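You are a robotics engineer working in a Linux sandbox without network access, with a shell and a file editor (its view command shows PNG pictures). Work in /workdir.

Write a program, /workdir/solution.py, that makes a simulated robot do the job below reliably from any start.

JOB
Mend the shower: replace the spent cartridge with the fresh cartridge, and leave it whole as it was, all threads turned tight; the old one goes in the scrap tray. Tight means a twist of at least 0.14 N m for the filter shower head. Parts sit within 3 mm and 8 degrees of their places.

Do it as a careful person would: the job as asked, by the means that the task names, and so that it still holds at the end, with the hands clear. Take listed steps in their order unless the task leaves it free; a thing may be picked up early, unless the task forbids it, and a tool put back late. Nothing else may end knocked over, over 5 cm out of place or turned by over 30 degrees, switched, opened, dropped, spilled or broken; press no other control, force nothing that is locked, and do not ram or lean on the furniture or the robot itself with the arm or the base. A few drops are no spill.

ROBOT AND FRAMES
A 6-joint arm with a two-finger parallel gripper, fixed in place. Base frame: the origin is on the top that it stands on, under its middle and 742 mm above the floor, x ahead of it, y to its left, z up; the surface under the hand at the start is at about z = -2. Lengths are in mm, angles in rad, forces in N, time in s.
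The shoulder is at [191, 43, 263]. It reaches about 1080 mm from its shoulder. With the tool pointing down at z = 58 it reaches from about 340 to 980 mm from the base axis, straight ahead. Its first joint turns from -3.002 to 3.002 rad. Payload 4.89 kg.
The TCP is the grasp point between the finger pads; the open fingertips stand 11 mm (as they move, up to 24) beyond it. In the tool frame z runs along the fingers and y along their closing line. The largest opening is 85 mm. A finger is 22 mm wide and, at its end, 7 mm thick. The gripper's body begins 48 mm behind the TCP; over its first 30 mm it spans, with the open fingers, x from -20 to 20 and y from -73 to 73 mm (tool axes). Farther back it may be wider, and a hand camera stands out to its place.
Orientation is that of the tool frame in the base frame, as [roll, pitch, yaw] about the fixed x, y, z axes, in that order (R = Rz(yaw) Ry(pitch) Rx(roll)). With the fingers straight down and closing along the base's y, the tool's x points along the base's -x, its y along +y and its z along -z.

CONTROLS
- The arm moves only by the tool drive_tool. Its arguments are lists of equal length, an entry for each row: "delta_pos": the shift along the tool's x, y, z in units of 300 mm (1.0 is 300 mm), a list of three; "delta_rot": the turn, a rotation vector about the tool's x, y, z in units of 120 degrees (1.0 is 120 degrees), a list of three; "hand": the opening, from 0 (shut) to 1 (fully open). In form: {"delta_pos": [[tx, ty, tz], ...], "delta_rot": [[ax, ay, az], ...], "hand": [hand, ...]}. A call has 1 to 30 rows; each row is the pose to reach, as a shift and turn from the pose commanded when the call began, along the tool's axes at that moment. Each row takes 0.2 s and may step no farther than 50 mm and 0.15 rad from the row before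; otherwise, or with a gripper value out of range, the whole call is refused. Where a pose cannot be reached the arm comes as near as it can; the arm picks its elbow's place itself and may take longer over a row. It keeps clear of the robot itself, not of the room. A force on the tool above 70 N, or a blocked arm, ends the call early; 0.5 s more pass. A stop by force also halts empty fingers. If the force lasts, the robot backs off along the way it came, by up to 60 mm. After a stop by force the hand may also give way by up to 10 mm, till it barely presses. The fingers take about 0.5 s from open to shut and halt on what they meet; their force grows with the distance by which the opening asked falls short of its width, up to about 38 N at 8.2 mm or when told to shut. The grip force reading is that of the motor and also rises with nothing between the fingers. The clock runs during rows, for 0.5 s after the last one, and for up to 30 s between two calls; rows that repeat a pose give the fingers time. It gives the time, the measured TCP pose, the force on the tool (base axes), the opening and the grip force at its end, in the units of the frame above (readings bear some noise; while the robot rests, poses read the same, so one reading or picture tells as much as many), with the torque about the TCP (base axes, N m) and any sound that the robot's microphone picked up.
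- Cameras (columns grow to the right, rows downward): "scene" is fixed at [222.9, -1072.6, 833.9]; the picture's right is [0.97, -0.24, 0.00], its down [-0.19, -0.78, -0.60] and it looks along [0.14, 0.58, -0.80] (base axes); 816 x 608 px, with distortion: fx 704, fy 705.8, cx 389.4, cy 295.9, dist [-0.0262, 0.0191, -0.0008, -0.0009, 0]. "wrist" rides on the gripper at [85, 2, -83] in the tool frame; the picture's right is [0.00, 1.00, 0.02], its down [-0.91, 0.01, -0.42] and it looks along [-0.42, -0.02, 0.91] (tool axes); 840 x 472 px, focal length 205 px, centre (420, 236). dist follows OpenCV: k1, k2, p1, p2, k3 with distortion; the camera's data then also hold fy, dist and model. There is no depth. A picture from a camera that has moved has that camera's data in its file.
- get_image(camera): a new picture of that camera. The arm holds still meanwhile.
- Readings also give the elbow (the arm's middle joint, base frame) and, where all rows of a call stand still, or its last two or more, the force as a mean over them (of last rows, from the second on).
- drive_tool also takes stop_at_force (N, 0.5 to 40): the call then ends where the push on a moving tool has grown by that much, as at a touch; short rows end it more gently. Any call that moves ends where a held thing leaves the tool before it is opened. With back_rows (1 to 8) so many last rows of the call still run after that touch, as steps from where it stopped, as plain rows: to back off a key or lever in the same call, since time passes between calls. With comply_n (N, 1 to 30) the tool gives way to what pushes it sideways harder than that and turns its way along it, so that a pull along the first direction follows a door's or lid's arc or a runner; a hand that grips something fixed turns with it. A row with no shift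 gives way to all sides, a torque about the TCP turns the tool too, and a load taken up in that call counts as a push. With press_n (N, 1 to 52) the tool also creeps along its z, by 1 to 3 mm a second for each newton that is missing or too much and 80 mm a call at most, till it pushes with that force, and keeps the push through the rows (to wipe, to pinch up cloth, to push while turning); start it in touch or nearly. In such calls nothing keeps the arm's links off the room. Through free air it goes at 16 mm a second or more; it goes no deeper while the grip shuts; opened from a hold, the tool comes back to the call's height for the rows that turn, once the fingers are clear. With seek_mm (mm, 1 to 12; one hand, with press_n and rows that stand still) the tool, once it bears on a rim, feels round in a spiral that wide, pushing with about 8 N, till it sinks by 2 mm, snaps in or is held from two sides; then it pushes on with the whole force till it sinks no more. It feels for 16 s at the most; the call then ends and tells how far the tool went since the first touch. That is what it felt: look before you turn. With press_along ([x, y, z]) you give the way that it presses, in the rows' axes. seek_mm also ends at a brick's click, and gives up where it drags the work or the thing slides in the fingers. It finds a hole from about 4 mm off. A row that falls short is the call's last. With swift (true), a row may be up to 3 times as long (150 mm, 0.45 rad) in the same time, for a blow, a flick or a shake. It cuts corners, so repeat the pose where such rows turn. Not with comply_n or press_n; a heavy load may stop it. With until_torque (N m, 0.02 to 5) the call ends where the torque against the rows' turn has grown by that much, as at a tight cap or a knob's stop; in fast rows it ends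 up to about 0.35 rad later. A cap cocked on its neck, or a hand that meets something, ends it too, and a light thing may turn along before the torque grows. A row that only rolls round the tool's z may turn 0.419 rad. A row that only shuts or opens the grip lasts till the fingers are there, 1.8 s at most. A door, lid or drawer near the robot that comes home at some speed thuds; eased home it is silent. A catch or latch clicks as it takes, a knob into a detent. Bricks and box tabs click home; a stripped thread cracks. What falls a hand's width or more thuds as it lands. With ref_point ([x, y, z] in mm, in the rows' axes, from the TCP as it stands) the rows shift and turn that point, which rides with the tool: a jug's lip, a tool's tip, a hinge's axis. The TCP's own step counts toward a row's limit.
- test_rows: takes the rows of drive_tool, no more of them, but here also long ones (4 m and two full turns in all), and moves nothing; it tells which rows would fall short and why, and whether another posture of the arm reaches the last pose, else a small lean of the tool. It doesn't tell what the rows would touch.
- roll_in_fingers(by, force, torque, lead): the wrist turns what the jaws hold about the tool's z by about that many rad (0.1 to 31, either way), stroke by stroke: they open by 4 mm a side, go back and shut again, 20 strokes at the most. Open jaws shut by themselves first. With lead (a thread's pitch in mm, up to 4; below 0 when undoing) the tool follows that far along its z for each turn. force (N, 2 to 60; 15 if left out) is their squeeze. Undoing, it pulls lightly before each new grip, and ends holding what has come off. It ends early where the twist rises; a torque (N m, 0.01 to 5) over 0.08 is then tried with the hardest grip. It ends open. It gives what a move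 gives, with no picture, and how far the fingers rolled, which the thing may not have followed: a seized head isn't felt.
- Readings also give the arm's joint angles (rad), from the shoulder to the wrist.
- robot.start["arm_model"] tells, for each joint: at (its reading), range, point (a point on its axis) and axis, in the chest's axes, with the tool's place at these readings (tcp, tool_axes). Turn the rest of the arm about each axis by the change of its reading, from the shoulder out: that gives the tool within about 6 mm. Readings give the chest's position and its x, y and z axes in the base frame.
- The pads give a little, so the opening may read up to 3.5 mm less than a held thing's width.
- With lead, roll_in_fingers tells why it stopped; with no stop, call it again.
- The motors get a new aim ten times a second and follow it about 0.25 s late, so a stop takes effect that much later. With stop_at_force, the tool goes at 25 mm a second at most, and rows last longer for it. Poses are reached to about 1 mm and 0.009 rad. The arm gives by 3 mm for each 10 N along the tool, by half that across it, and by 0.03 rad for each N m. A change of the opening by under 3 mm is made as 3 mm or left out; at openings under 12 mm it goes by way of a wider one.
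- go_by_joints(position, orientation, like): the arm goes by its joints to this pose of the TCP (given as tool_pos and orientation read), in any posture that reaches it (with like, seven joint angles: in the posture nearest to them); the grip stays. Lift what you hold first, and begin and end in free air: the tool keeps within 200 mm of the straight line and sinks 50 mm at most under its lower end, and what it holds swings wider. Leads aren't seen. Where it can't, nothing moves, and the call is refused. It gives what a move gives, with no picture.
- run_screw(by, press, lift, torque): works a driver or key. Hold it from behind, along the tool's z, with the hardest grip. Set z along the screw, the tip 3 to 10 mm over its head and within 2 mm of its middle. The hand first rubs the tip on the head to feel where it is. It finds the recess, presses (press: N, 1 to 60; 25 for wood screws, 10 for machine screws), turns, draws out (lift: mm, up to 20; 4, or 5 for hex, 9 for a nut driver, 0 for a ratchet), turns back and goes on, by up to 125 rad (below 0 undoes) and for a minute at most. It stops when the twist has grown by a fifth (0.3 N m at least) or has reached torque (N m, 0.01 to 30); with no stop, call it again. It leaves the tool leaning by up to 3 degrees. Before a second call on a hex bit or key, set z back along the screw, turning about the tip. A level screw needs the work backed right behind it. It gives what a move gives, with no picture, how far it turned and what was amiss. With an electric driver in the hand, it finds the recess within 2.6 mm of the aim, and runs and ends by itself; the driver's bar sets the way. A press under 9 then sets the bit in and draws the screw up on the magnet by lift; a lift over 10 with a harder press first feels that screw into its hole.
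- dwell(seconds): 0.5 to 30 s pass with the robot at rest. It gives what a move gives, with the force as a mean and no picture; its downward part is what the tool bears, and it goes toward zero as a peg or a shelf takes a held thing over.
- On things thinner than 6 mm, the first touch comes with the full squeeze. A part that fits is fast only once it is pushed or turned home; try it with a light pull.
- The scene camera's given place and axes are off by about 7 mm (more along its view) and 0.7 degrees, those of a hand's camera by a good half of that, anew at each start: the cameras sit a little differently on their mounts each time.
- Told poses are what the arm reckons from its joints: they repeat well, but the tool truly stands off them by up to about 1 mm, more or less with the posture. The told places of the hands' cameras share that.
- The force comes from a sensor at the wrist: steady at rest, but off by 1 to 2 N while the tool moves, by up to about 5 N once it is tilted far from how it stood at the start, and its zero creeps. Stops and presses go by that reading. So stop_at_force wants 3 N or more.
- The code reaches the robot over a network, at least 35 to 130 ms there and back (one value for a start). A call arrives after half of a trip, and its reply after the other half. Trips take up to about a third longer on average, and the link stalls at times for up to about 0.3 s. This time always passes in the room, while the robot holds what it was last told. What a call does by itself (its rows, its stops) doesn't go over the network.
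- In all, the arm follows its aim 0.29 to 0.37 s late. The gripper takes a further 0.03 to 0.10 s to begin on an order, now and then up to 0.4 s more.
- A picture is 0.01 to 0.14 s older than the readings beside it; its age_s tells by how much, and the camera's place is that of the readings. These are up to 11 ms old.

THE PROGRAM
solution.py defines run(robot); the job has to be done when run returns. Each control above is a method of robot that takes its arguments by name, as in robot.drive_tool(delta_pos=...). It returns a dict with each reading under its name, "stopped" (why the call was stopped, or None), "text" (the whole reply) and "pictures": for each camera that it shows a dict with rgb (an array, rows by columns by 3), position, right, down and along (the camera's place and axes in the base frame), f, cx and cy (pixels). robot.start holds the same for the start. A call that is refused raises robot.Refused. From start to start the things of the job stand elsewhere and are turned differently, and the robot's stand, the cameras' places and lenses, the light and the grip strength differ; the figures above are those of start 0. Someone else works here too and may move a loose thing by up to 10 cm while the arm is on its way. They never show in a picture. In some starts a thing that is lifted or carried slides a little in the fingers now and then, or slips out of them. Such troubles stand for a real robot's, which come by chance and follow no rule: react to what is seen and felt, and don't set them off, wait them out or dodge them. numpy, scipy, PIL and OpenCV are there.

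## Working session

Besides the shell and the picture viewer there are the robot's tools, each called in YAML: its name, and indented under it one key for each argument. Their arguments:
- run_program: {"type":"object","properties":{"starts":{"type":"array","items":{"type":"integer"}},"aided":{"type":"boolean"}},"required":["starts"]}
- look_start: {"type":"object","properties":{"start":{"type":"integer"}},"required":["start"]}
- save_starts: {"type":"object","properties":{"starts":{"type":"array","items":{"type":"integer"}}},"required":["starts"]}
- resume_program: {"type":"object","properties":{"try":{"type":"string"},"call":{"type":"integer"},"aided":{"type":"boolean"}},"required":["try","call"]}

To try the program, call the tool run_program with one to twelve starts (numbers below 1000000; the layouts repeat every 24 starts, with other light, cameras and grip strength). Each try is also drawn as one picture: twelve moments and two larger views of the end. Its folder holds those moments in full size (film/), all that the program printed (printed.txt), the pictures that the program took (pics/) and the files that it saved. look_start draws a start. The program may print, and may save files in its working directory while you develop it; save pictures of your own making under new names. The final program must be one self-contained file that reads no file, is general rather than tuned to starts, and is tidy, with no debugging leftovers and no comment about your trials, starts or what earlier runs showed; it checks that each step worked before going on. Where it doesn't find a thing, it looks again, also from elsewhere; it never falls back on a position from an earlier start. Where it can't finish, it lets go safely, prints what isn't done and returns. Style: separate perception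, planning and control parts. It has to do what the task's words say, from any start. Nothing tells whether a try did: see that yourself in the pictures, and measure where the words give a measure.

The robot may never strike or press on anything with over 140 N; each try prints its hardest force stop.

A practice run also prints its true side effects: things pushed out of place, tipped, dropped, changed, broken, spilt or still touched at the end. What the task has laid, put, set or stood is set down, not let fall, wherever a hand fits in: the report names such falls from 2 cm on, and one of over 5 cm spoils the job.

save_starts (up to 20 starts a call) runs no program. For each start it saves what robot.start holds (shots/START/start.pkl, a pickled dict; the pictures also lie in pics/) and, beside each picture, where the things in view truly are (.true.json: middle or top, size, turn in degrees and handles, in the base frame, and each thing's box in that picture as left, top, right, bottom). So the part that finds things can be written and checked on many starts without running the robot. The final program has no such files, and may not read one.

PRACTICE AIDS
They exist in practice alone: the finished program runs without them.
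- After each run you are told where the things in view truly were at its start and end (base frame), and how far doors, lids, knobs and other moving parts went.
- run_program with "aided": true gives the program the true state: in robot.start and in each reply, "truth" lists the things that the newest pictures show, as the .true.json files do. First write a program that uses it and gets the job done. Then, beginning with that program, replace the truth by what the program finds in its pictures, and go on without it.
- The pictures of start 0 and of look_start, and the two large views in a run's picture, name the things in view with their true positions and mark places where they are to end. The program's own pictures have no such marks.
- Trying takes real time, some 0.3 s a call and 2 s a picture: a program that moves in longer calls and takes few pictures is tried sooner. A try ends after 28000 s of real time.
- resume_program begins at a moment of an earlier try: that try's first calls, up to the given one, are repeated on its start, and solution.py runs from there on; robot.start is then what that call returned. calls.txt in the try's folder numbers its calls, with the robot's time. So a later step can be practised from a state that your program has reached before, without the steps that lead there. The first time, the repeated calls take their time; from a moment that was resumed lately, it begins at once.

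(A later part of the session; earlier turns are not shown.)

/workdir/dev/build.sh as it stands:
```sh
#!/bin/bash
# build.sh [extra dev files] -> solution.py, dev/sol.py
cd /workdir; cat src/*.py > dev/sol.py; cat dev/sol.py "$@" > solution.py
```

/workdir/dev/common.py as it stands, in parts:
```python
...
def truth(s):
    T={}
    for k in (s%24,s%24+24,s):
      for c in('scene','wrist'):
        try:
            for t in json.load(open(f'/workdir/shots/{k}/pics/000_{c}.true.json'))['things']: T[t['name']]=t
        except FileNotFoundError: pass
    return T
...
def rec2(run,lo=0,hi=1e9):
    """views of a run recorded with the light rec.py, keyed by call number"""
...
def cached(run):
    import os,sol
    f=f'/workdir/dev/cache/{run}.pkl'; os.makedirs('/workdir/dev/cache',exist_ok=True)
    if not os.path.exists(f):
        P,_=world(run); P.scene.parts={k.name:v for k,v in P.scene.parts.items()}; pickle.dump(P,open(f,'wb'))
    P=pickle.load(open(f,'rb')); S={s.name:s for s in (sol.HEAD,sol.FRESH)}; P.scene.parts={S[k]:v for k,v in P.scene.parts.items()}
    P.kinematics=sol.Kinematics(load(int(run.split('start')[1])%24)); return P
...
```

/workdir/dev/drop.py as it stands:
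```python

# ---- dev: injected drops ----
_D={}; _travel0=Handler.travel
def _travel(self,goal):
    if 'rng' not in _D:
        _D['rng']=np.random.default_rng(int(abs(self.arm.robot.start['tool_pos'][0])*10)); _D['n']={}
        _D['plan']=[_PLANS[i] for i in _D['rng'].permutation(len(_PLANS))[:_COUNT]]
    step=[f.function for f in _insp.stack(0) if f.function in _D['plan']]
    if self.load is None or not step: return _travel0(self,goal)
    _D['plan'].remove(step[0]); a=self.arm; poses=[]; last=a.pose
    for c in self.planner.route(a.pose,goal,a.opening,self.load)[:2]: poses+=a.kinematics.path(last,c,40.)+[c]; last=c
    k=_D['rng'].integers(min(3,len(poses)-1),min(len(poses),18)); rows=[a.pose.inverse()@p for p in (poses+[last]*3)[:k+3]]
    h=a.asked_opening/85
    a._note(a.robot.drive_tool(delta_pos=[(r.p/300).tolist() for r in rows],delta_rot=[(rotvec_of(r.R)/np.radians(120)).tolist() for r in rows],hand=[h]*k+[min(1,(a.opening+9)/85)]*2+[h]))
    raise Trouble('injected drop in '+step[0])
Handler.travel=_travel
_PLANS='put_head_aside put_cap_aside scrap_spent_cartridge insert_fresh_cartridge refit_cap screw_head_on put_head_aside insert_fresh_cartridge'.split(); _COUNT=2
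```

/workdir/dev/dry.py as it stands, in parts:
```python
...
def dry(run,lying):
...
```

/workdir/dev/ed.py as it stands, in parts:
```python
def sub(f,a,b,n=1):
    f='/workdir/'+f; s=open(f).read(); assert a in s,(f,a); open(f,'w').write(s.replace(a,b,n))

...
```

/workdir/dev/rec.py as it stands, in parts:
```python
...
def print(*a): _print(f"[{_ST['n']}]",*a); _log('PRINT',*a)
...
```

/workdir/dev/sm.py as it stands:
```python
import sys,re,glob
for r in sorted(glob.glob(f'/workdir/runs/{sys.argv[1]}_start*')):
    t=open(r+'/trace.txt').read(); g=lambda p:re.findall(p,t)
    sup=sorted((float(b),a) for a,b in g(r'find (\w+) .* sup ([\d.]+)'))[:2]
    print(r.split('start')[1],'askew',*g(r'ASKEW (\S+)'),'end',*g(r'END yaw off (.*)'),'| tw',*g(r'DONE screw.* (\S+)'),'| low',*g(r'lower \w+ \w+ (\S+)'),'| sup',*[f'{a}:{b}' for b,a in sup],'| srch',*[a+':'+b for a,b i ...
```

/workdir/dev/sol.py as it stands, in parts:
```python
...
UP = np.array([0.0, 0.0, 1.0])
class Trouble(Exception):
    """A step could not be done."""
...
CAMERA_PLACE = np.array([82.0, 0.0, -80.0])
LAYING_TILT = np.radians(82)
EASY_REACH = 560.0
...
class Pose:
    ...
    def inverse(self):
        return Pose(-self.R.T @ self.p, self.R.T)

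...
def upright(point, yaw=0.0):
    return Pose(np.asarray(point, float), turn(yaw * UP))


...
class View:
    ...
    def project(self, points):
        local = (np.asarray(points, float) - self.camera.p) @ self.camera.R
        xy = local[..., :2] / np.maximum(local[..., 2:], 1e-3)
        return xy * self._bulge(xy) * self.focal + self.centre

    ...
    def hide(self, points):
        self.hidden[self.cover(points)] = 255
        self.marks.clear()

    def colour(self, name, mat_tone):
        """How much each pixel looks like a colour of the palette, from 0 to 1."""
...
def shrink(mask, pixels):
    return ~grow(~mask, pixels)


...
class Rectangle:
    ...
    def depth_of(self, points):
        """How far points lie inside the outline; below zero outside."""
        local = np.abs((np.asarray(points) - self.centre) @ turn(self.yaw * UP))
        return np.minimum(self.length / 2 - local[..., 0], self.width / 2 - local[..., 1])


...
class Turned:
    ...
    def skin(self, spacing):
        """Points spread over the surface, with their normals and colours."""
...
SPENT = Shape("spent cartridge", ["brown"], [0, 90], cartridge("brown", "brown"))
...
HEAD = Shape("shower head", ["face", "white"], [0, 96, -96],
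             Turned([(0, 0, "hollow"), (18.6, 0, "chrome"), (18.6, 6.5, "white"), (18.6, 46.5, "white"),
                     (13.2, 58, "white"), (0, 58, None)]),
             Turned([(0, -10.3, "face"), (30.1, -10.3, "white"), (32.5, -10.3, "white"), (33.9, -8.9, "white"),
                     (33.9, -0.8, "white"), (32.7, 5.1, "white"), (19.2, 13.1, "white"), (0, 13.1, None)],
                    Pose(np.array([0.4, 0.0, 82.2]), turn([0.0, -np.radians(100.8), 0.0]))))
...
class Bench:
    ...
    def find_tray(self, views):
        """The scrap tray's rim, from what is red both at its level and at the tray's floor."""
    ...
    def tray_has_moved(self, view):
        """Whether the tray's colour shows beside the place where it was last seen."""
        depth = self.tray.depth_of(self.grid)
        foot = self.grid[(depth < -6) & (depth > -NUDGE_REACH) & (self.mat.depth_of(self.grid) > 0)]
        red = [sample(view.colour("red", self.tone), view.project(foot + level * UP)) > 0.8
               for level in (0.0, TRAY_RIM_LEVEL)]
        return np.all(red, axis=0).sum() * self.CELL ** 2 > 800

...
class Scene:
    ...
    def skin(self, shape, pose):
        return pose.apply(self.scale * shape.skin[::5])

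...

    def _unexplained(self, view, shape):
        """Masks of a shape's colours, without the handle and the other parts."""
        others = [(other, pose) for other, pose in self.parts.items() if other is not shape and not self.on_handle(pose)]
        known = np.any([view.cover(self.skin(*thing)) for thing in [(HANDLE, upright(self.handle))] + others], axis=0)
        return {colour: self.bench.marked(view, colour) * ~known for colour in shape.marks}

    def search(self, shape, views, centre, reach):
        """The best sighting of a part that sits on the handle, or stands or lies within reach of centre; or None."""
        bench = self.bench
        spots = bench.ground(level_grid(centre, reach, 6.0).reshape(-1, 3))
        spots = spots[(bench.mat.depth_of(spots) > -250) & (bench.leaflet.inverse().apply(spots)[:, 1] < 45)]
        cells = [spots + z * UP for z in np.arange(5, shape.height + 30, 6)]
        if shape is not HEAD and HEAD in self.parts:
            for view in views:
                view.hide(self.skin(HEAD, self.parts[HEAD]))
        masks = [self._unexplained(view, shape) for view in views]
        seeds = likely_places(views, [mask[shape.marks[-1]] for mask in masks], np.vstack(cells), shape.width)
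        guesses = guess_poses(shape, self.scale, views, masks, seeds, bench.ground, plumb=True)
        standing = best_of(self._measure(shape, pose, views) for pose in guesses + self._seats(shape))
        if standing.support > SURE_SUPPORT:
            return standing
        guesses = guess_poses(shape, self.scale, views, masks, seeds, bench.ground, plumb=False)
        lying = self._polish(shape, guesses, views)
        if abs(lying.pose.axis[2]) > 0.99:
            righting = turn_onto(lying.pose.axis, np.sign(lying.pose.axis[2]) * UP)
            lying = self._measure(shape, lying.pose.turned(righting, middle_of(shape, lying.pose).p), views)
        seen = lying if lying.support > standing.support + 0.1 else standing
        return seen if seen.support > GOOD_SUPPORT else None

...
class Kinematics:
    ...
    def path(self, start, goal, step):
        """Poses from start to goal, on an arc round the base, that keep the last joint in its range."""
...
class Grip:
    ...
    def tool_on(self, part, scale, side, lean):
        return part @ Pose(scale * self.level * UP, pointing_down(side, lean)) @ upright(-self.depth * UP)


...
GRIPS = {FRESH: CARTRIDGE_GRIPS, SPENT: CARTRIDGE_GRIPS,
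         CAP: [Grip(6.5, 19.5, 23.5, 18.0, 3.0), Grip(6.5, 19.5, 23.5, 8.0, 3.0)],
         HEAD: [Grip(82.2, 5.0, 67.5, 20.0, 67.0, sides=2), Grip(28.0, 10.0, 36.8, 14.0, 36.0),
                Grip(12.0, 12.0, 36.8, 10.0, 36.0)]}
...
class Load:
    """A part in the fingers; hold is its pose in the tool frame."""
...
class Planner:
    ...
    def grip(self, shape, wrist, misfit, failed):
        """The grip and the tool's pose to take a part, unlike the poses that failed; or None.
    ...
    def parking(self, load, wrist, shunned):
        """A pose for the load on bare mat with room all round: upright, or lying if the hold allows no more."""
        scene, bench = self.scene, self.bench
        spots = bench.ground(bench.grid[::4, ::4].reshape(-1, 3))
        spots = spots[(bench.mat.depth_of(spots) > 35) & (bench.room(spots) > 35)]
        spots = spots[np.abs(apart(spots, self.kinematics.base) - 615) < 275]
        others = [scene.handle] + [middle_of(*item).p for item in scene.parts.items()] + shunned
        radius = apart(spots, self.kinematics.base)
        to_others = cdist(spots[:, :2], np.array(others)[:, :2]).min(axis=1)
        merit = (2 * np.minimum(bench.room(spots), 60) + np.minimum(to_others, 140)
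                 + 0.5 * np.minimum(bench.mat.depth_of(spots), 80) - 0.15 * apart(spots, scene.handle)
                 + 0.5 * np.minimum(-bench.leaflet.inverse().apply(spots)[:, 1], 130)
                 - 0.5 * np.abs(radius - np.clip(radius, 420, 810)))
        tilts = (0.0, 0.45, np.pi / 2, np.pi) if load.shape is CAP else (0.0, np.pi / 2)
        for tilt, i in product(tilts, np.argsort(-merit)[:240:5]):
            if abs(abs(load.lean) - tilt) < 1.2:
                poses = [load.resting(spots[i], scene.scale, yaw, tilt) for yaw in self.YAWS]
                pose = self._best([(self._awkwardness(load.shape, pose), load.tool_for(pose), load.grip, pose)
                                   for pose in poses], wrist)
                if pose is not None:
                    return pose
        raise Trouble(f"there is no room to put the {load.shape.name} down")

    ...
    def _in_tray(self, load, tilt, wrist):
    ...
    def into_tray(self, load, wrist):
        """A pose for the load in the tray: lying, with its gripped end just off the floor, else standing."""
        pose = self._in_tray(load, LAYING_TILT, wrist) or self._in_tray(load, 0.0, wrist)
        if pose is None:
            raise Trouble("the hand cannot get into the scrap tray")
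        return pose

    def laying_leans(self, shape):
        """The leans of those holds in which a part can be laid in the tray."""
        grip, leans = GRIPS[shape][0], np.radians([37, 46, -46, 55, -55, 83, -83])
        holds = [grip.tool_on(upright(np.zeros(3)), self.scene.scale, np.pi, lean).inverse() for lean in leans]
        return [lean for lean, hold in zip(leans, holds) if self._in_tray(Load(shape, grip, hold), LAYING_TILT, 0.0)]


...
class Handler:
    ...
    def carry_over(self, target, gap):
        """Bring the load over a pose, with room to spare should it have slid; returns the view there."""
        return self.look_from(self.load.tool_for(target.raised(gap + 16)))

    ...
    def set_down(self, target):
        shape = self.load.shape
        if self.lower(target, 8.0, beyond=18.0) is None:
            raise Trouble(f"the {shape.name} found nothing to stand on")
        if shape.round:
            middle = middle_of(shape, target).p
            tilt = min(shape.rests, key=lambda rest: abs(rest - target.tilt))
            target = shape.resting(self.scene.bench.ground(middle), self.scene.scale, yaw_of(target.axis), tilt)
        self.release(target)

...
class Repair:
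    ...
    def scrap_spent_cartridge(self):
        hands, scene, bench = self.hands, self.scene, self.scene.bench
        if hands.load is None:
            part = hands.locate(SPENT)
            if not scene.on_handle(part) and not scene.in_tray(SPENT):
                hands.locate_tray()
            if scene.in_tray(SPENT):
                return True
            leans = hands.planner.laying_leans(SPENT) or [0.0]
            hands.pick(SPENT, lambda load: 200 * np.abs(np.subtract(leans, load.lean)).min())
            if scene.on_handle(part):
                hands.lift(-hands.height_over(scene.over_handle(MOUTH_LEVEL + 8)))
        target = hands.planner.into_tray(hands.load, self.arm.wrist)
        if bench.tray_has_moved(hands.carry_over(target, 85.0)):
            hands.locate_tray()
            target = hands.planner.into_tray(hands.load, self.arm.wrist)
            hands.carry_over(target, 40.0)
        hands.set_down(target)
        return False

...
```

run_program:
  starts: [51,52,53,54,55,56,57,58,61,62,63,65]
  aided: true

```text
start 51: the program ran to its end; ended at 492 s after 268 calls; force stops 0; side effects: none; picture: runs/030_start51/film.png
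truly, at the start (base frame, mm): clamped shower handle middle [204.0, -469.0, 56.0], turned -92.0 degrees; fresh cartridge middle [341.0, -284.0, 45.0], turned -90.0 degrees; filter shower head middle [204.0, -469.0, 164.0], turned 177.0 degrees; scrap tray top [234.0, -746.0, 5.0], turned -19.0 degrees; shower filter leaflet middle [576.0, -510.0, 126.0], turned -92.0 degrees; shower kit board middle [285.0, -514.0, 12.0], turned -90.0 degrees
truly, at the end (base frame, mm): clamped shower handle middle [204.0, -469.0, 56.0], turned -92.0 degrees; filter shower head middle [204.0, -469.0, 161.0], turned -94.0 degrees; spent cartridge middle [234.0, -742.0, 17.0], turned 71.0 degrees; scrap tray top [233.0, -746.0, 5.0], turned -19.0 degrees; shower kit board middle [285.0, -514.0, 12.0], turned -90.0 degrees; scrap tray middle [233.0, -746.0, 16.0], turned -19.0 degrees
[267] The shower is mended.

start 52: the program ran to its end; ended at 562 s after 309 calls; force stops 0; side effects: none; picture: runs/030_start52/film.png
truly, at the start (base frame, mm): clamped shower handle middle [266.0, -483.0, 60.0], turned -79.0 degrees; fresh cartridge middle [282.0, -321.0, 49.0], turned 8.0 degrees; filter shower head middle [266.0, -483.0, 164.0], turned 37.0 degrees; scrap tray top [211.0, -773.0, 9.0], turned -84.0 degrees; shower filter leaflet middle [547.0, -588.0, 130.0], turned -94.0 degrees
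truly, at the end (base frame, mm): clamped shower handle middle [267.0, -483.0, 60.0], turned -80.0 degrees; filter shower head middle [267.0, -483.0, 163.0], turned -78.0 degrees; spent cartridge middle [210.0, -760.0, 21.0], turned -97.0 degrees; scrap tray top [214.0, -770.0, 9.0], turned -81.0 degrees; shower kit board middle [247.0, -560.0, 16.0], turned -90.0 degrees; shower filter leaflet middle [547.0, -588.0, 130.0], turned -94.0 degrees
[308] The shower is mended.

start 53: the program ran to its end; ended at 559 s after 303 calls; force stops 0; side effects: none; picture: runs/030_start53/film.png
truly, at the start (base frame, mm): clamped shower handle middle [278.0, -503.0, 56.0], turned -85.0 degrees; fresh cartridge middle [371.0, -235.0, 45.0], turned 177.0 degrees; filter shower head middle [278.0, -503.0, 162.0], turned 44.0 degrees; scrap tray top [350.0, -728.0, 5.0], turned 8.0 degrees
truly, at the end (base frame, mm): clamped shower handle middle [278.0, -503.0, 56.0], turned -85.0 degrees; filter shower head middle [278.0, -503.0, 161.0], turned -85.0 degrees; spent cartridge middle [346.0, -716.0, 16.0], turned -68.0 degrees; scrap tray top [351.0, -728.0, 5.0], turned 8.0 degrees; shower kit board middle [345.0, -480.0, 12.0], turned -84.0 degrees; scrap tray middle [351.0, -728.0, 15.0], turned 8.0 degrees
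[302] The shower is mended.

start 54: the program ran to its end; ended at 554 s after 295 calls; force stops 0; side effects: none; picture: runs/030_start54/film.png
truly, at the start (base frame, mm): clamped shower handle middle [432.0, -98.0, 60.0], turned -44.0 degrees; fresh cartridge middle [394.0, 74.0, 48.0], turned 173.0 degrees; filter shower head middle [432.0, -98.0, 168.0], turned 101.0 degrees; scrap tray top [632.0, -347.0, 7.0], turned 113.0 degrees
truly, at the end (base frame, mm): clamped shower handle middle [431.0, -99.0, 60.0], turned -44.0 degrees; filter shower head middle [431.0, -99.0, 167.0], turned -45.0 degrees; spent cartridge middle [625.0, -339.0, 19.0], turned -157.0 degrees; scrap tray top [631.0, -348.0, 7.0], turned 113.0 degrees; shower kit board middle [518.0, -142.0, 14.0], turned -51.0 degrees; shower filter leaflet middle [726.0, 54.0, 128.0], turned -49.0 degrees
[294] The shower is mended.

start 55: the program ran to its end; ended at 715 s after 405 calls; force stops 0; side effects: none; picture: runs/030_start55/film.png
truly, at the start (base frame, mm): clamped shower handle middle [405.0, -462.0, 57.0], turned -37.0 degrees; fresh cartridge middle [311.0, -289.0, 46.0], turned 30.0 degrees; filter shower head middle [405.0, -462.0, 166.0], turned -37.0 degrees; scrap tray top [393.0, -696.0, 4.0], turned -34.0 degrees; blue pyjama top middle [269.0, 106.0, 26.0], its own corners (two of the hem, then the upper outer ends) [[318.0, 17.0, -4.0], [304.0, 108.0, -6.0], [326.0, 187.0, -4.0], [181.0, 55.0, -6.0]], the middle of its top edge [211.0, 192.0, 3.0], 23% lying open
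truly, at the end (base frame, mm): clamped shower handle middle [404.0, -462.0, 57.0], turned -36.0 degrees; filter shower head middle [404.0, -462.0, 166.0], turned -32.0 degrees; spent cartridge middle [402.0, -693.0, 16.0], turned -94.0 degrees; scrap tray top [393.0, -696.0, 4.0], turned -34.0 degrees; shower kit board middle [386.0, -440.0, 11.0], turned -78.0 degrees; shower filter leaflet middle [679.0, -416.0, 125.0], turned -80.0 degrees; scrap tray middle [393.0, -696.0, 15.0], turned -34.0 degrees
[216] Trying again: the spent cartridge did not come along (stopped in row 11: the held thing left the tool; the commanded pose is now the measured one).
[404] The shower is mended.

start 56: the program ran to its end; ended at 526 s after 291 calls; force stops 0; side effects: none; picture: runs/030_start56/film.png
truly, at the start (base frame, mm): clamped shower handle middle [326.0, -525.0, 58.0], turned -74.0 degrees; fresh cartridge middle [356.0, -287.0, 47.0], turned -158.0 degrees; filter shower head middle [326.0, -525.0, 163.0], turned 141.0 degrees; scrap tray top [342.0, -769.0, 7.0], turned 59.0 degrees; shower filter leaflet middle [632.0, -503.0, 128.0], turned -85.0 degrees; shower kit board middle [348.0, -538.0, 14.0], turned -87.0 degrees
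truly, at the end (base frame, mm): clamped shower handle middle [326.0, -525.0, 58.0], turned -75.0 degrees; filter shower head middle [326.0, -525.0, 161.0], turned -72.0 degrees; spent cartridge middle [331.0, -762.0, 19.0], turned -47.0 degrees; scrap tray top [342.0, -769.0, 7.0], turned 59.0 degrees; shower kit board middle [348.0, -538.0, 14.0], turned -87.0 degrees; shower filter leaflet middle [632.0, -503.0, 128.0], turned -85.0 degrees; scrap tray middle [342.0, -769.0, 19.0], turned 59.0 degrees
[290] The shower is mended.

start 57: the program ran to its end; ended at 619 s after 372 calls; force stops 0; side effects: none; picture: runs/030_start57/film.png
truly, at the start (base frame, mm): clamped shower handle middle [391.0, -453.0, 57.0], turned -61.0 degrees; fresh cartridge middle [352.0, -235.0, 46.0], turned 168.0 degrees; filter shower head middle [391.0, -453.0, 164.0], turned -61.0 degrees; scrap tray top [404.0, -713.0, 4.0], turned -172.0 degrees; shower kit board middle [381.0, -476.0, 11.0], turned -80.0 degrees; shower filter leaflet middle [663.0, -447.0, 125.0], turned -79.0 degrees
truly, at the end (base frame, mm): clamped shower handle middle [390.0, -453.0, 57.0], turned -61.0 degrees; filter shower head middle [390.0, -453.0, 164.0], turned -62.0 degrees; spent cartridge middle [403.0, -712.0, 16.0], turned 98.0 degrees; scrap tray top [404.0, -713.0, 4.0], turned -172.0 degrees; shower kit board middle [381.0, -476.0, 11.0], turned -80.0 degrees; shower filter leaflet middle [663.0, -447.0, 125.0], turned -79.0 degrees; scrap tray middle [404.0, -713.0, 15.0], turned -172.0 degrees
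[371] The shower is mended.

start 58: the program ran to its end; ended at 692 s after 393 calls; force stops 0; side effects: none; picture: runs/030_start58/film.png
truly, at the start (base frame, mm): clamped shower handle middle [373.0, -446.0, 57.0], turned -76.0 degrees; fresh cartridge middle [361.0, -134.0, 46.0], turned -44.0 degrees; filter shower head middle [373.0, -446.0, 166.0], turned -76.0 degrees; scrap tray top [392.0, -644.0, 4.0], turned -145.0 degrees
truly, at the end (base frame, mm): clamped shower handle middle [372.0, -446.0, 57.0], turned -76.0 degrees; filter shower head middle [372.0, -446.0, 166.0], turned -77.0 degrees; spent cartridge middle [387.0, -632.0, 16.0], turned -71.0 degrees; scrap tray top [392.0, -644.0, 4.0], turned -145.0 degrees; shower kit board middle [361.0, -389.0, 11.0], turned -79.0 degrees; scrap tray middle [392.0, -644.0, 14.0], turned -145.0 degrees; shower filter leaflet middle [652.0, -337.0, 125.0], turned -79.0 degrees
[240] Trying again: a move was cut short (stopped in row 10: the held thing left the tool; the commanded pose is now the measured one).
[392] The shower is mended.

start 61: the program ran to its end; ended at 573 s after 293 calls; force stops 0; side effects: none; picture: runs/030_start61/film.png
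truly, at the start (base frame, mm): clamped shower handle middle [876.0, 1.0, -50.0], turned 120.0 degrees; fresh cartridge middle [934.0, -138.0, -61.0], turned -175.0 degrees; filter shower head middle [876.0, 1.0, 61.0], turned 128.0 degrees; scrap tray top [956.0, 210.0, -102.0], turned -122.0 degrees; shower filter leaflet middle [644.0, -39.0, 19.0], turned 93.0 degrees; brown hand towel middle [300.0, -16.0, -1.0], its own corners [[441.0, 233.0, -1.0], [125.0, 205.0, -1.0], [163.0, -255.0, -1.0], [480.0, -227.0, -1.0]], 100% lying open
truly, at the end (base frame, mm): clamped shower handle middle [876.0, 2.0, -50.0], turned 120.0 degrees; filter shower head middle [876.0, 2.0, 58.0], turned 116.0 degrees; spent cartridge middle [959.0, 216.0, -91.0], turned -3.0 degrees; scrap tray top [956.0, 210.0, -102.0], turned -122.0 degrees; shower filter leaflet middle [644.0, -39.0, 19.0], turned 93.0 degrees; shower kit board middle [926.0, -26.0, -95.0], turned 93.0 degrees; scrap tray middle [956.0, 210.0, -91.0], turned -122.0 degrees
[292] The shower is mended.

start 62: the program ran to its end; ended at 730 s after 393 calls; force stops 0; side effects: none; picture: runs/030_start62/film.png
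truly, at the start (base frame, mm): clamped shower handle middle [310.0, -372.0, 54.0], turned -56.0 degrees; fresh cartridge middle [325.0, -241.0, 43.0], turned -149.0 degrees; filter shower head middle [310.0, -372.0, 161.0], turned 129.0 degrees; scrap tray top [374.0, -695.0, 3.0], turned -97.0 degrees; shower filter leaflet middle [663.0, -386.0, 124.0], turned -82.0 degrees
truly, at the end (base frame, mm): clamped shower handle middle [311.0, -369.0, 54.0], turned -54.0 degrees; filter shower head middle [311.0, -369.0, 159.0], turned -60.0 degrees; spent cartridge middle [374.0, -691.0, 14.0], turned 83.0 degrees; scrap tray top [374.0, -696.0, 3.0], turned -97.0 degrees; shower kit board middle [385.0, -448.0, 9.0], turned -82.0 degrees; shower filter leaflet middle [663.0, -386.0, 124.0], turned -82.0 degrees
[292] HANDLE MOVED
[292] Trying again: the head's thread did not take.
[392] The shower is mended.

start 63: the program ran to its end; ended at 564 s after 299 calls; force stops 0; side effects: none; picture: runs/030_start63/film.png
truly, at the start (base frame, mm): clamped shower handle middle [341.0, -354.0, 59.0], turned -147.0 degrees; fresh cartridge middle [358.0, -233.0, 47.0], turned -150.0 degrees; filter shower head middle [341.0, -354.0, 170.0], turned 161.0 degrees; scrap tray top [423.0, -706.0, 6.0], turned -129.0 degrees; shower filter leaflet middle [670.0, -409.0, 127.0], turned -80.0 degrees
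truly, at the end (base frame, mm): clamped shower handle middle [342.0, -354.0, 59.0], turned -148.0 degrees; filter shower head middle [342.0, -354.0, 167.0], turned -151.0 degrees; spent cartridge middle [424.0, -703.0, 18.0], turned 141.0 degrees; scrap tray top [423.0, -706.0, 6.0], turned -129.0 degrees; shower kit board middle [376.0, -466.0, 13.0], turned -78.0 degrees; shower filter leaflet middle [670.0, -409.0, 127.0], turned -80.0 degrees
[298] The shower is mended.

start 65: the program ran to its end; ended at 627 s after 341 calls; force stops 0; side effects: none; picture: runs/030_start65/film.png
truly, at the start (base frame, mm): clamped shower handle middle [901.0, 42.0, -54.0], turned 126.0 degrees; fresh cartridge middle [925.0, -224.0, -65.0], turned -55.0 degrees; filter shower head middle [901.0, 42.0, 49.0], turned 126.0 degrees; scrap tray top [957.0, 253.0, -104.0], turned 137.0 degrees; sun milk drawer middle [417.0, -214.0, -144.0], slid to 0.0 (shut 0.0, open 216.0)
truly, at the end (base frame, mm): clamped shower handle middle [901.0, 43.0, -54.0], turned 123.0 degrees; filter shower head middle [901.0, 43.0, 49.0], turned 122.0 degrees; spent cartridge middle [941.0, 251.0, -61.0], turned -38.0 degrees; scrap tray top [957.0, 253.0, -104.0], turned 137.0 degrees; shower kit board middle [922.0, 22.0, -98.0], turned 95.0 degrees; shower filter leaflet middle [639.0, 75.0, 17.0], turned 97.0 degrees; scrap tray middle [957.0, 253.0, -92.0], turned 137.0 degrees
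truly, parts that move: sun milk drawer slides from 0 (shut) to 216 (open) mm: 0 at the start, 0 to 0 on the way, 0 at the end
[190] TRAY MOVED
[340] The shower is mended.
```

```bash
cd /workdir; python dev/sm.py 030 | cut -c1-200; sed -n '/DONE refit_cap/,$p' runs/030_start62/trace.txt | cut -c1-170;  sed -n '/DONE refit_cap/,$p' runs/030_start65/trace.txt | cut -c1-420
```

```text
51 askew -3.7 end -2.0 | tw 0.59 | low -2.1 -2.2 -10.3 None -1.0 -3.2 | sup shower:0.97 shower:1.09 | srch fresh:1.14 | slid shower spent | real 712
52 askew 1.1 end 2.0 | tw 0.4 | low -0.9 -1.7 -8.8 None -0.1 -0.2 | sup shower:1.03 shower:1.11 | srch fresh:1.20 | slid spent | real 786
53 askew -0.3 end 0.0 | tw 0.39 | low -1.8 -1.6 -9.5 None -1.9 -2.3 | sup sieve:0.98 sieve:1.0 | srch fresh:1.20 | slid | real 764
54 askew -1.6 end -1.0 | tw 0.58 | low -0.9 -0.8 -10.9 None -1.3 -0.5 | sup shower:1.06 shower:1.1 | srch fresh:1.22 | slid | real 766
55 askew 5.0 end 4.0 | tw 0.5 | low 0.4 -1.5 -11.2 None -0.7 0.3 | sup shower:1.08 shower:1.08 | srch fresh:1.09 spent:1.02 spent:1.21 | slid spent | real 972
56 askew 2.3 end 3.0 | tw 0.48 | low -1.9 -1.3 -9.6 None -1.9 -2.1 | sup shower:1.02 shower:1.03 | srch fresh:1.12 | slid | real 722
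57 askew -1.3 end -1.0 | tw 0.61 | low -2.4 -2.1 -10.3 None -1.3 1.1 | sup shower:1.08 shower:1.17 | srch fresh:1.15 | slid spent | real 867
58 askew -1.1 end -1.0 | tw 0.53 | low -0.8 -1.1 -9.6 None -0.6 0.6 | sup shower:1.12 spent:1.12 | srch fresh:1.16 fresh:1.27 | slid | real 927
61 askew -3.0 end -4.0 | tw 0.42 | low -1.9 -2.1 -11.3 None -1.4 -1.1 | sup shower:1.03 shower:1.12 | srch fresh:1.24 | slid spent | real 813
62 askew -5.9 end -6.0 | tw 0.39 | low -2.0 -2.7 -5.6 None -2.1 -1.6 -2.4 -1.3 | sup shower:0.95 shower:1.09 | srch fresh:1.21 | slid spent shower | real 961
63 askew -2.6 end -3.0 | tw 0.55 | low -1.0 -1.0 -9.8 None -0.6 0.0 | sup shower:1.03 shower:1.04 | srch fresh:1.11 | slid spent | real 773
65 askew -3.3 end -1.0 | tw 0.39 | low -0.7 -1.8 -1.5 None -1.2 -1.9 | sup shower:1.01 shower:1.06 | srch fresh:1.14 | slid spent | real 876
[248 438s] DONE refit_cap
[252 445s]   find shower head 2 [ 400.6 -479.1   -1.3] moved [ 0.1 -0.1  0.2] tilt 0 sup 1.18 err [-0.4 -0.1 -0.2] tilt 0/0 dyaw 0.4
[260 458s]  picked shower head op 68.8/68.5 grip 0 33.3 lean -0 [-1.2  0.  89.6] err [ 0.3 -0.  -0.2] tilt 0/0 dyaw 0.4
[263 464s]   SLID shower head [0.1 0.  1. ] err [ 0.5 -0.3 -0.8] tilt 0/0 dyaw -1.1 before err [ 0.5 -0.4  0.1] tilt 0/0 dyaw 0.3
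[266 472s]   lower shower head -1.6 [ 0.  -0.6 -1.6] [0.5, -0.2, -1.0] err [ 1.8  0.3 -1.8] tilt 0/3 dyaw -1.1
[269 494s]    extra {'the tool went since the first touch': [-1.5, 1.6, 1.5]}
[272 516s]    extra {'the tool went since the first touch': [-0.7, 0.7, 1.1]}
[281 534s]   lower shower head -2.4 [-0.2  0.4 -2.4] [-0.3, -0.1, -0.3] err [ 0.4 -0.3 -0.6] tilt 0/1 dyaw -0.6
[292 557s] PRINT HANDLE MOVED
[292 557s] PRINT Trying again: the head's thread did not take.
[297 566s]   find shower head 2 [ 400.9 -478.4   -1.7] moved [ 0.2  1.1 -2.4] tilt 0 sup 0.95 err [-0.1  0.6 -0.6] tilt 0/0 dyaw 0.2
[305 582s]  picked shower head op 68.8/68.5 grip 0 34.5 lean -0 [-0.5  0.  89. ] err [ 0.4  0.5 -0.6] tilt 0/0 dyaw 0.2
[313 599s]   lower shower head -1.3 [ 0.7 -0.4 -1.3] [0.9, -0.6, -0.4] err [ 0.4 -0.7 -0.5] tilt 0/0 dyaw 0.0
[392 726s]   find shower head 2 [ 310.7 -368.4   99.6] moved [-0.2  0.1  0. ] tilt 0 sup 1.22 err [-0.2  0.6 -0.3] tilt 0/0 dyaw 0.1
[392 726s] ASKEW -5.9
[392 726s] DONE screw_head_on 4.3:0.01 3.1:-0.04 3.1:0.01 3.1:0.02 3.1:0.03 0.9:0.02 1.7:0.01 0.6:0.0 1.7:-0.14! -0.03 0.12 0.12 0.13 0.14 0.13 0.13 0.14 0.14 0.15 0.17 0
[392 726s] PRINT The shower is mended.
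[394 730s] real 961 cpu 68
[394 730s] END yaw off -6.0
[259 464s] DONE refit_cap
[263 471s]   find shower head 2 [ 841.3  183.4 -108.4] moved [ 0.2 -0.1 -0.2] tilt 0 sup 1.06 err [-0.7  0.4 -0.6] tilt 0/0 dyaw -0.1
[268 481s]  picked shower head op 66.8/67.0 grip 0 27.6 lean 0 [ 0.6  0.  87.3] err [ 0.3  0.4 -0.6] tilt 0/0 dyaw -0.1
[275 496s]   lower shower head -1.9 [-0.3  0.2 -1.9] [-1.0, 0.7, -0.4] err [-0.5  1.1 -0.4] tilt 0/0 dyaw 0.4
[278 518s]    extra {'the tool went since the first touch': [0.1, 2.5, 0.2]}
[340 622s]   find shower head 2 [900.7  44.1 -10.1] moved [-0.1  0.1 -1.8] tilt 0 sup 1.01 err [-0.2  1.1 -1.3] tilt 0/0 dyaw 0.2
[340 622s] ASKEW -3.3
[340 622s] DONE screw_head_on 3.6:0.0 3.2:0.02 3.2:0.03 3.1:0.02 3.2:0.01 1.4:0.02 1.7:-0.18! -0.02 0.17 0.16 0.18 0.18 0.18 0.19 0.2 0.2 0.21 0.21 0.21 0.22 0.19 0.23 0.23 0.23 0.22 0.22 0.23 0.23 0.23 0.24 0.24 0.24 0.24 0.39
[340 622s] PRINT The shower is mended.
[342 627s] real 876 cpu 47
[342 627s] END yaw off -1.0
```

```bash
cd /workdir && sed -n '/DONE put_cap/,/DONE scrap/p' runs/030_start65/trace.txt | cut -c1-170; cat dev/dry.py; cat > dev/t65.py <<'E'
from common import *
from sol import *
P=cached('030_start65'); b=P.bench
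print(b.tray.centre,b.tray.length,b.tray.width,np.degrees(b.tray.yaw),np.degrees(P.laying_leans(SPENT)))
V=rec2('030_start65',185,204)
for n,v in V.items(): print(n,v.tag[-50:],v.tool.p,np.degrees(np.pi-v.tool.tilt))
t=b.find_tray([v for v in V.values() if 'tray' in v.tag]); print(t.centre,t.length,t.width)
v=[v for v in V.values() if 'carry' in v.tag][0]; im=v.rgb[...,::-1].copy(); m=v.colour('red',b.tone)>0.8; im[m&~shrink(m,1)]=(255,0,0)
for p in v.project(b.grid[np.abs(b.tray.depth_of(b.grid))<2]+30*UP): cv2.circle(im,tuple(int(x) for x in p),1,(0,255,0),-1)
cv2.imwrite('/workdir/dev/a.png',im)
E
dev/build.sh; python dev/t65.py
```

```text
[177 300s] DONE put_cap_aside
[181 308s]   find spent cartridge 2 [900.6  43.1 -62.2] moved [-0.3  0.4 -1.3] tilt 0 sup 1.07 err [-0.4  1.1 -1. ] tilt 0/0
[187 321s]  picked spent cartridge op 22.4/22.2 grip 0 26.6 lean 46 [58.6 -0.  72.6] err [-0.7  1.  -1. ] tilt 0/0
[190 329s]   SLID spent cartridge [-2.4 -0.1  2. ] err [-0.1  0.4 -1.8] tilt 80/82 before err [ 0.1 -0.1 -0.4] tilt 82/82
[190 329s] PRINT TRAY MOVED
[203 362s]   lower spent cartridge -1.5 [ 0.7 -0.3 -1.5] [0.7, -0.4, 2.3] err [ 0.9 -0.3 -1.4] tilt 1/2
[210 374s]   find spent cartridge 2 [ 941.   252.  -104.9] moved [-1.4  2.4 -1.8] tilt 0 sup 1.29 err [ 0.   1.  -0.7] tilt 0/0
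[210 374s] DONE scrap_spent_cartridge
from common import *; from sol import *
import os,time
np.set_printoptions(precision=0)
def dry(run,lying):
    P=cached(run); s=P.scene; k=P.kinematics; o=[]; w=0; b=s.bench; yaw0=s.parts[HEAD].yaw
    def take(sh,m):
        g,t=P.grip(sh,s.parts[sh],0,m); return Load.taken(sh,g,s.parts.pop(sh),t)
    def bring(sh):
        r=''
        for i in range(6):
            Y=P.YAWS if sh.round else [yaw0]
            l=take(sh,lambda l:200*abs(l.lean)+P.unwieldiness(l,Y[0])); r+=f'{np.degrees(l.lean):.0f}'+'*'*GRIPS[sh].index(l.grip)
            if P.onto_handle(l,Y,0): return r
            p=P.parking(l,0,[]); r+=f'>{np.degrees(p.tilt):.0f} '
            s.parts[sh]=sh.resting(b.ground(middle_of(sh,p).p),s.scale,yaw_of(p.axis),min(sh.rests,key=lambda t:abs(t-p.tilt))) if sh.round else p
        return r+'LOOP'
    try:
        for sh in (HEAD,CAP):
            l=take(sh,lambda l:100*abs(l.lean))
            if sh is HEAD: s.parts.update({CAP:s.seat(CAP),SPENT:s.seat(SPENT)})
            s.parts[sh]=P.parking(l,w,[]); o.append(f'{np.degrees(l.lean):.0f}')
        A=P.laying_leans(SPENT) or [0]; l=take(SPENT,lambda l:200*np.abs(np.subtract(A,l.lean)).min()); p=P.into_tray(l,w); o.append(np.degrees(A)); o.append(f'spent {np.degrees(l.lean):.0f} tilt {np.degrees(p.tilt):.0f} gap {b.tray.depth_of(s.skin(SPENT,p)).min():.0f} z {s.skin(SPENT,p)[:,2].min()-b.level:.0f}')
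        if lying:
            o=[]; rng=np.random.default_rng(int(run.split('start')[1])); keep=dict(s.parts)
            for sh,t in ((FRESH,90),(HEAD,96),(HEAD,-96),(CAP,180)):
                G=b.grid[(b.room(b.grid)>sh.height/2+12)&(b.mat.depth_of(b.grid)>20)]; q=G[rng.integers(len(G))]
                s.parts={sh:sh.resting(q,s.scale,rng.uniform(0,6.3),np.radians(t))}
                try: o.append(bring(sh))
                except Trouble as e: o.append(f'FAIL {str(e)[:15]} r{apart(q,k.base):.0f} L{b.leaflet.inverse().apply(q)[1]:.0f}')
        else:
            for sh in (FRESH,CAP,HEAD): o.append(bring(sh)); s.parts[sh]=s.seat(sh)
    except Trouble as t: o.append(str(t))
    print(run[9:],*o,sep=' | ',flush=True)
for f in sorted(os.listdir('cache')):
    if f[9:-4] in sys.argv[2:] or len(sys.argv)<3: dry(f[:-4],sys.argv[1]=='1')
[957.05 252.56 -76.38] 151.60951232910156 123.56480407714844 136.54815673828125 [ 46. -46.  55. -55.  83. -83.]
189 scrap_spent_cartridge/carry_over/look_from/look [922.3 281.1  34.1] 35.81110411633385
191 locate_tray/_look_round/look_from/look [929.9 245.8 155.3] 0.4113202677679502
193 locate_tray/_look_round/look_from/look [930.9 245.8 154.7] 0.30805256341260423
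196 locate_tray/_look_round/look_from/look [930.5 245.4 154.8] 0.3080525634090675
198 locate_tray/_look_round/look_from/look [930.1 245.4 154.3] 0.1464861830715969
200 scrap_spent_cartridge/carry_over/look_from/look [937.  259.2  45.9] 43.60247646860838
[956.67 253.39 -76.38] 151.80828857421875 124.73638916015625
```

View /workdir/dev/a.png

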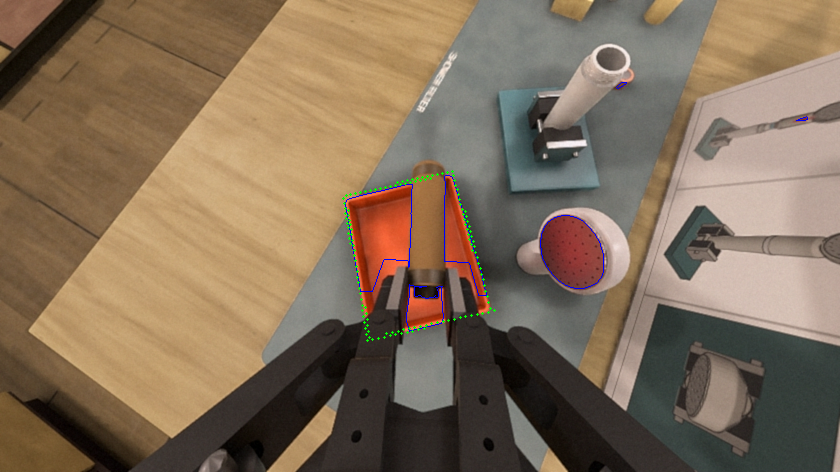

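```bash
cd /workdir && cat > /tmp/e1.py <<'E'
import sys; sys.path.insert(0,'dev')
from ed import *
P='src/55_plan.py'; H='src/75_hands.py'; J='src/90_job.py'; S='src/40_scene.py'
sub(S,'''        if shape is not HEAD and HEAD in self.parts:
            for view in views:
                view.hide(self.skin(HEAD, self.parts[HEAD]))
''','''        if shape is not HEAD:
            views = [self.mask_head(view) for view in views]
''')
sub(S,'''    def _unexplained(self, view, shape):''','''    def mask_head(self, view):
        """The view without the head, which hides other things and mirrors their colours."""
        if HEAD in self.parts:
            view.hide(self.skin(HEAD, self.parts[HEAD]))
        return view

    def _unexplained(self, view, shape):''')
sub(J,'bench.tray_has_moved(hands.carry_over(target, 85.0))','bench.tray_has_moved(scene.mask_head(hands.carry_over(target, 85.0)))')
sub('src/05_const.py','LAYING_TILT = np.radians(82)','LAYING_TILTS = np.radians([82, 86, 77, 70])')
sub(P,'''        pose = self._in_tray(load, LAYING_TILT, wrist) or self._in_tray(load, 0.0, wrist)
        if pose is None:
            raise Trouble("the hand cannot get into the scrap tray")
        return pose
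''','''        for tilt in (*LAYING_TILTS, 0.0):
            pose = self._in_tray(load, tilt, wrist)
            if pose is not None:
                return pose
        raise Trouble("the hand cannot get into the scrap tray")
''')
sub(P,'''        return [lean for lean, hold in zip(leans, holds) if self._in_tray(Load(shape, grip, hold), LAYING_TILT, 0.0)]''','''        return [lean for lean, hold in zip(leans, holds)
                if self._in_tray(Load(shape, grip, hold), LAYING_TILTS[0], 0.0)]''')
sub(P,'''        others = [scene.handle] + [''','''        others = [scene.handle, bench.tray.centre] + [''')
sub(H,'beyond=18.0','beyond=32.0')
sub('dev/dry.py','g,t=P.grip(sh,s.parts[sh],0,m); return','c=P.grip(sh,0,m,[])\n        if not c: raise Trouble("nogrip")\n        g,t=c; return')
E
python /tmp/e1.py && dev/build.sh && cat > dev/t65.py <<'E'
from common import *
from sol import *
P=cached('030_start65'); b=P.bench; s=P.scene
s.parts[HEAD]=upright([841.3,183.4,-108.4],0.8); g=GRIPS[SPENT][0]
for lean in (35,37,39,44,46,48,55,-46):
    l=Load(SPENT,g,g.tool_on(upright(np.zeros(3)),s.scale,np.pi,np.radians(lean)).inverse())
    print(lean,[P._in_tray(l,t,0) is not None for t in LAYING_TILTS])
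E
python dev/t65.py; cd dev; ls cache | wc -l; mv cache/inhand.pkl /tmp/; timeout 550 python dry.py 0 2 11 13 17 18 21 65 0 5
```

```text
35 [False, False, True, True]
37 [False, False, True, True]
39 [False, False, True, True]
44 [False, False, True, True]
46 [True, False, True, True]
48 [True, False, True, True]
55 [True, True, True, True]
-46 [True, False, True, True]
34
11 | -0 | -0 | [ 46.  55. -55.  83. -83.] | spent 46 tilt 82 gap 14 z 4 | 9 | -0 | -0
13 | -0 | -0 | [ 37.  46. -46.  55. -55.  83. -83.] | spent 37 tilt 82 gap 26 z 4 | -0 | -0 | -0
2 | -0 | -0 | [ 46. -46.  55. -55.  83. -83.] | spent -46 tilt 82 gap 26 z 4 | -0 | -0 | -0
5 | -0 | -0 | [ 37.  46. -46.  55. -55.  83. -83.] | spent 37 tilt 82 gap 26 z 4 | -0 | -0 | -0
17 | -0 | -0 | [ 46. -46.  55. -55.  83. -83.] | spent -46 tilt 82 gap 26 z 4 | -0 | -0 | -0
18 | -0 | -0 | [ 55. -55.] | spent -56 tilt 82 gap 31 z 4 | 9 | -0 | -0
21 | -0 | -0 | [ 46. -46.  55. -55.  83. -83.] | spent -46 tilt 82 gap 26 z 4 | -0 | -0 | -0
65 | -0 | -0 | [ 46. -46.  55. -55.  83. -83.] | spent -46 tilt 82 gap 25 z 4 | -0 | -0 | -0
```

```bash
cd /workdir && sed -i 's/np.radians(\[82, 86, 77, 70\])/np.radians([82, 77, 70])/' src/05_const.py && cd dev && python -c "
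from common import *
print([[t['tilt'] for k,t in truth(s).items() if 'fresh' in k] for s in range(24)])" && cd .. && dev/build.sh dev/rec.py dev/drop.py
```

```text
[[0], [0], [0], [0], [0], [0], [0], [0], [0], [0], [0], [0], [0], [0], [0], [0], [0], [0], [0], [0], [0], [0], [0], [0]]
```

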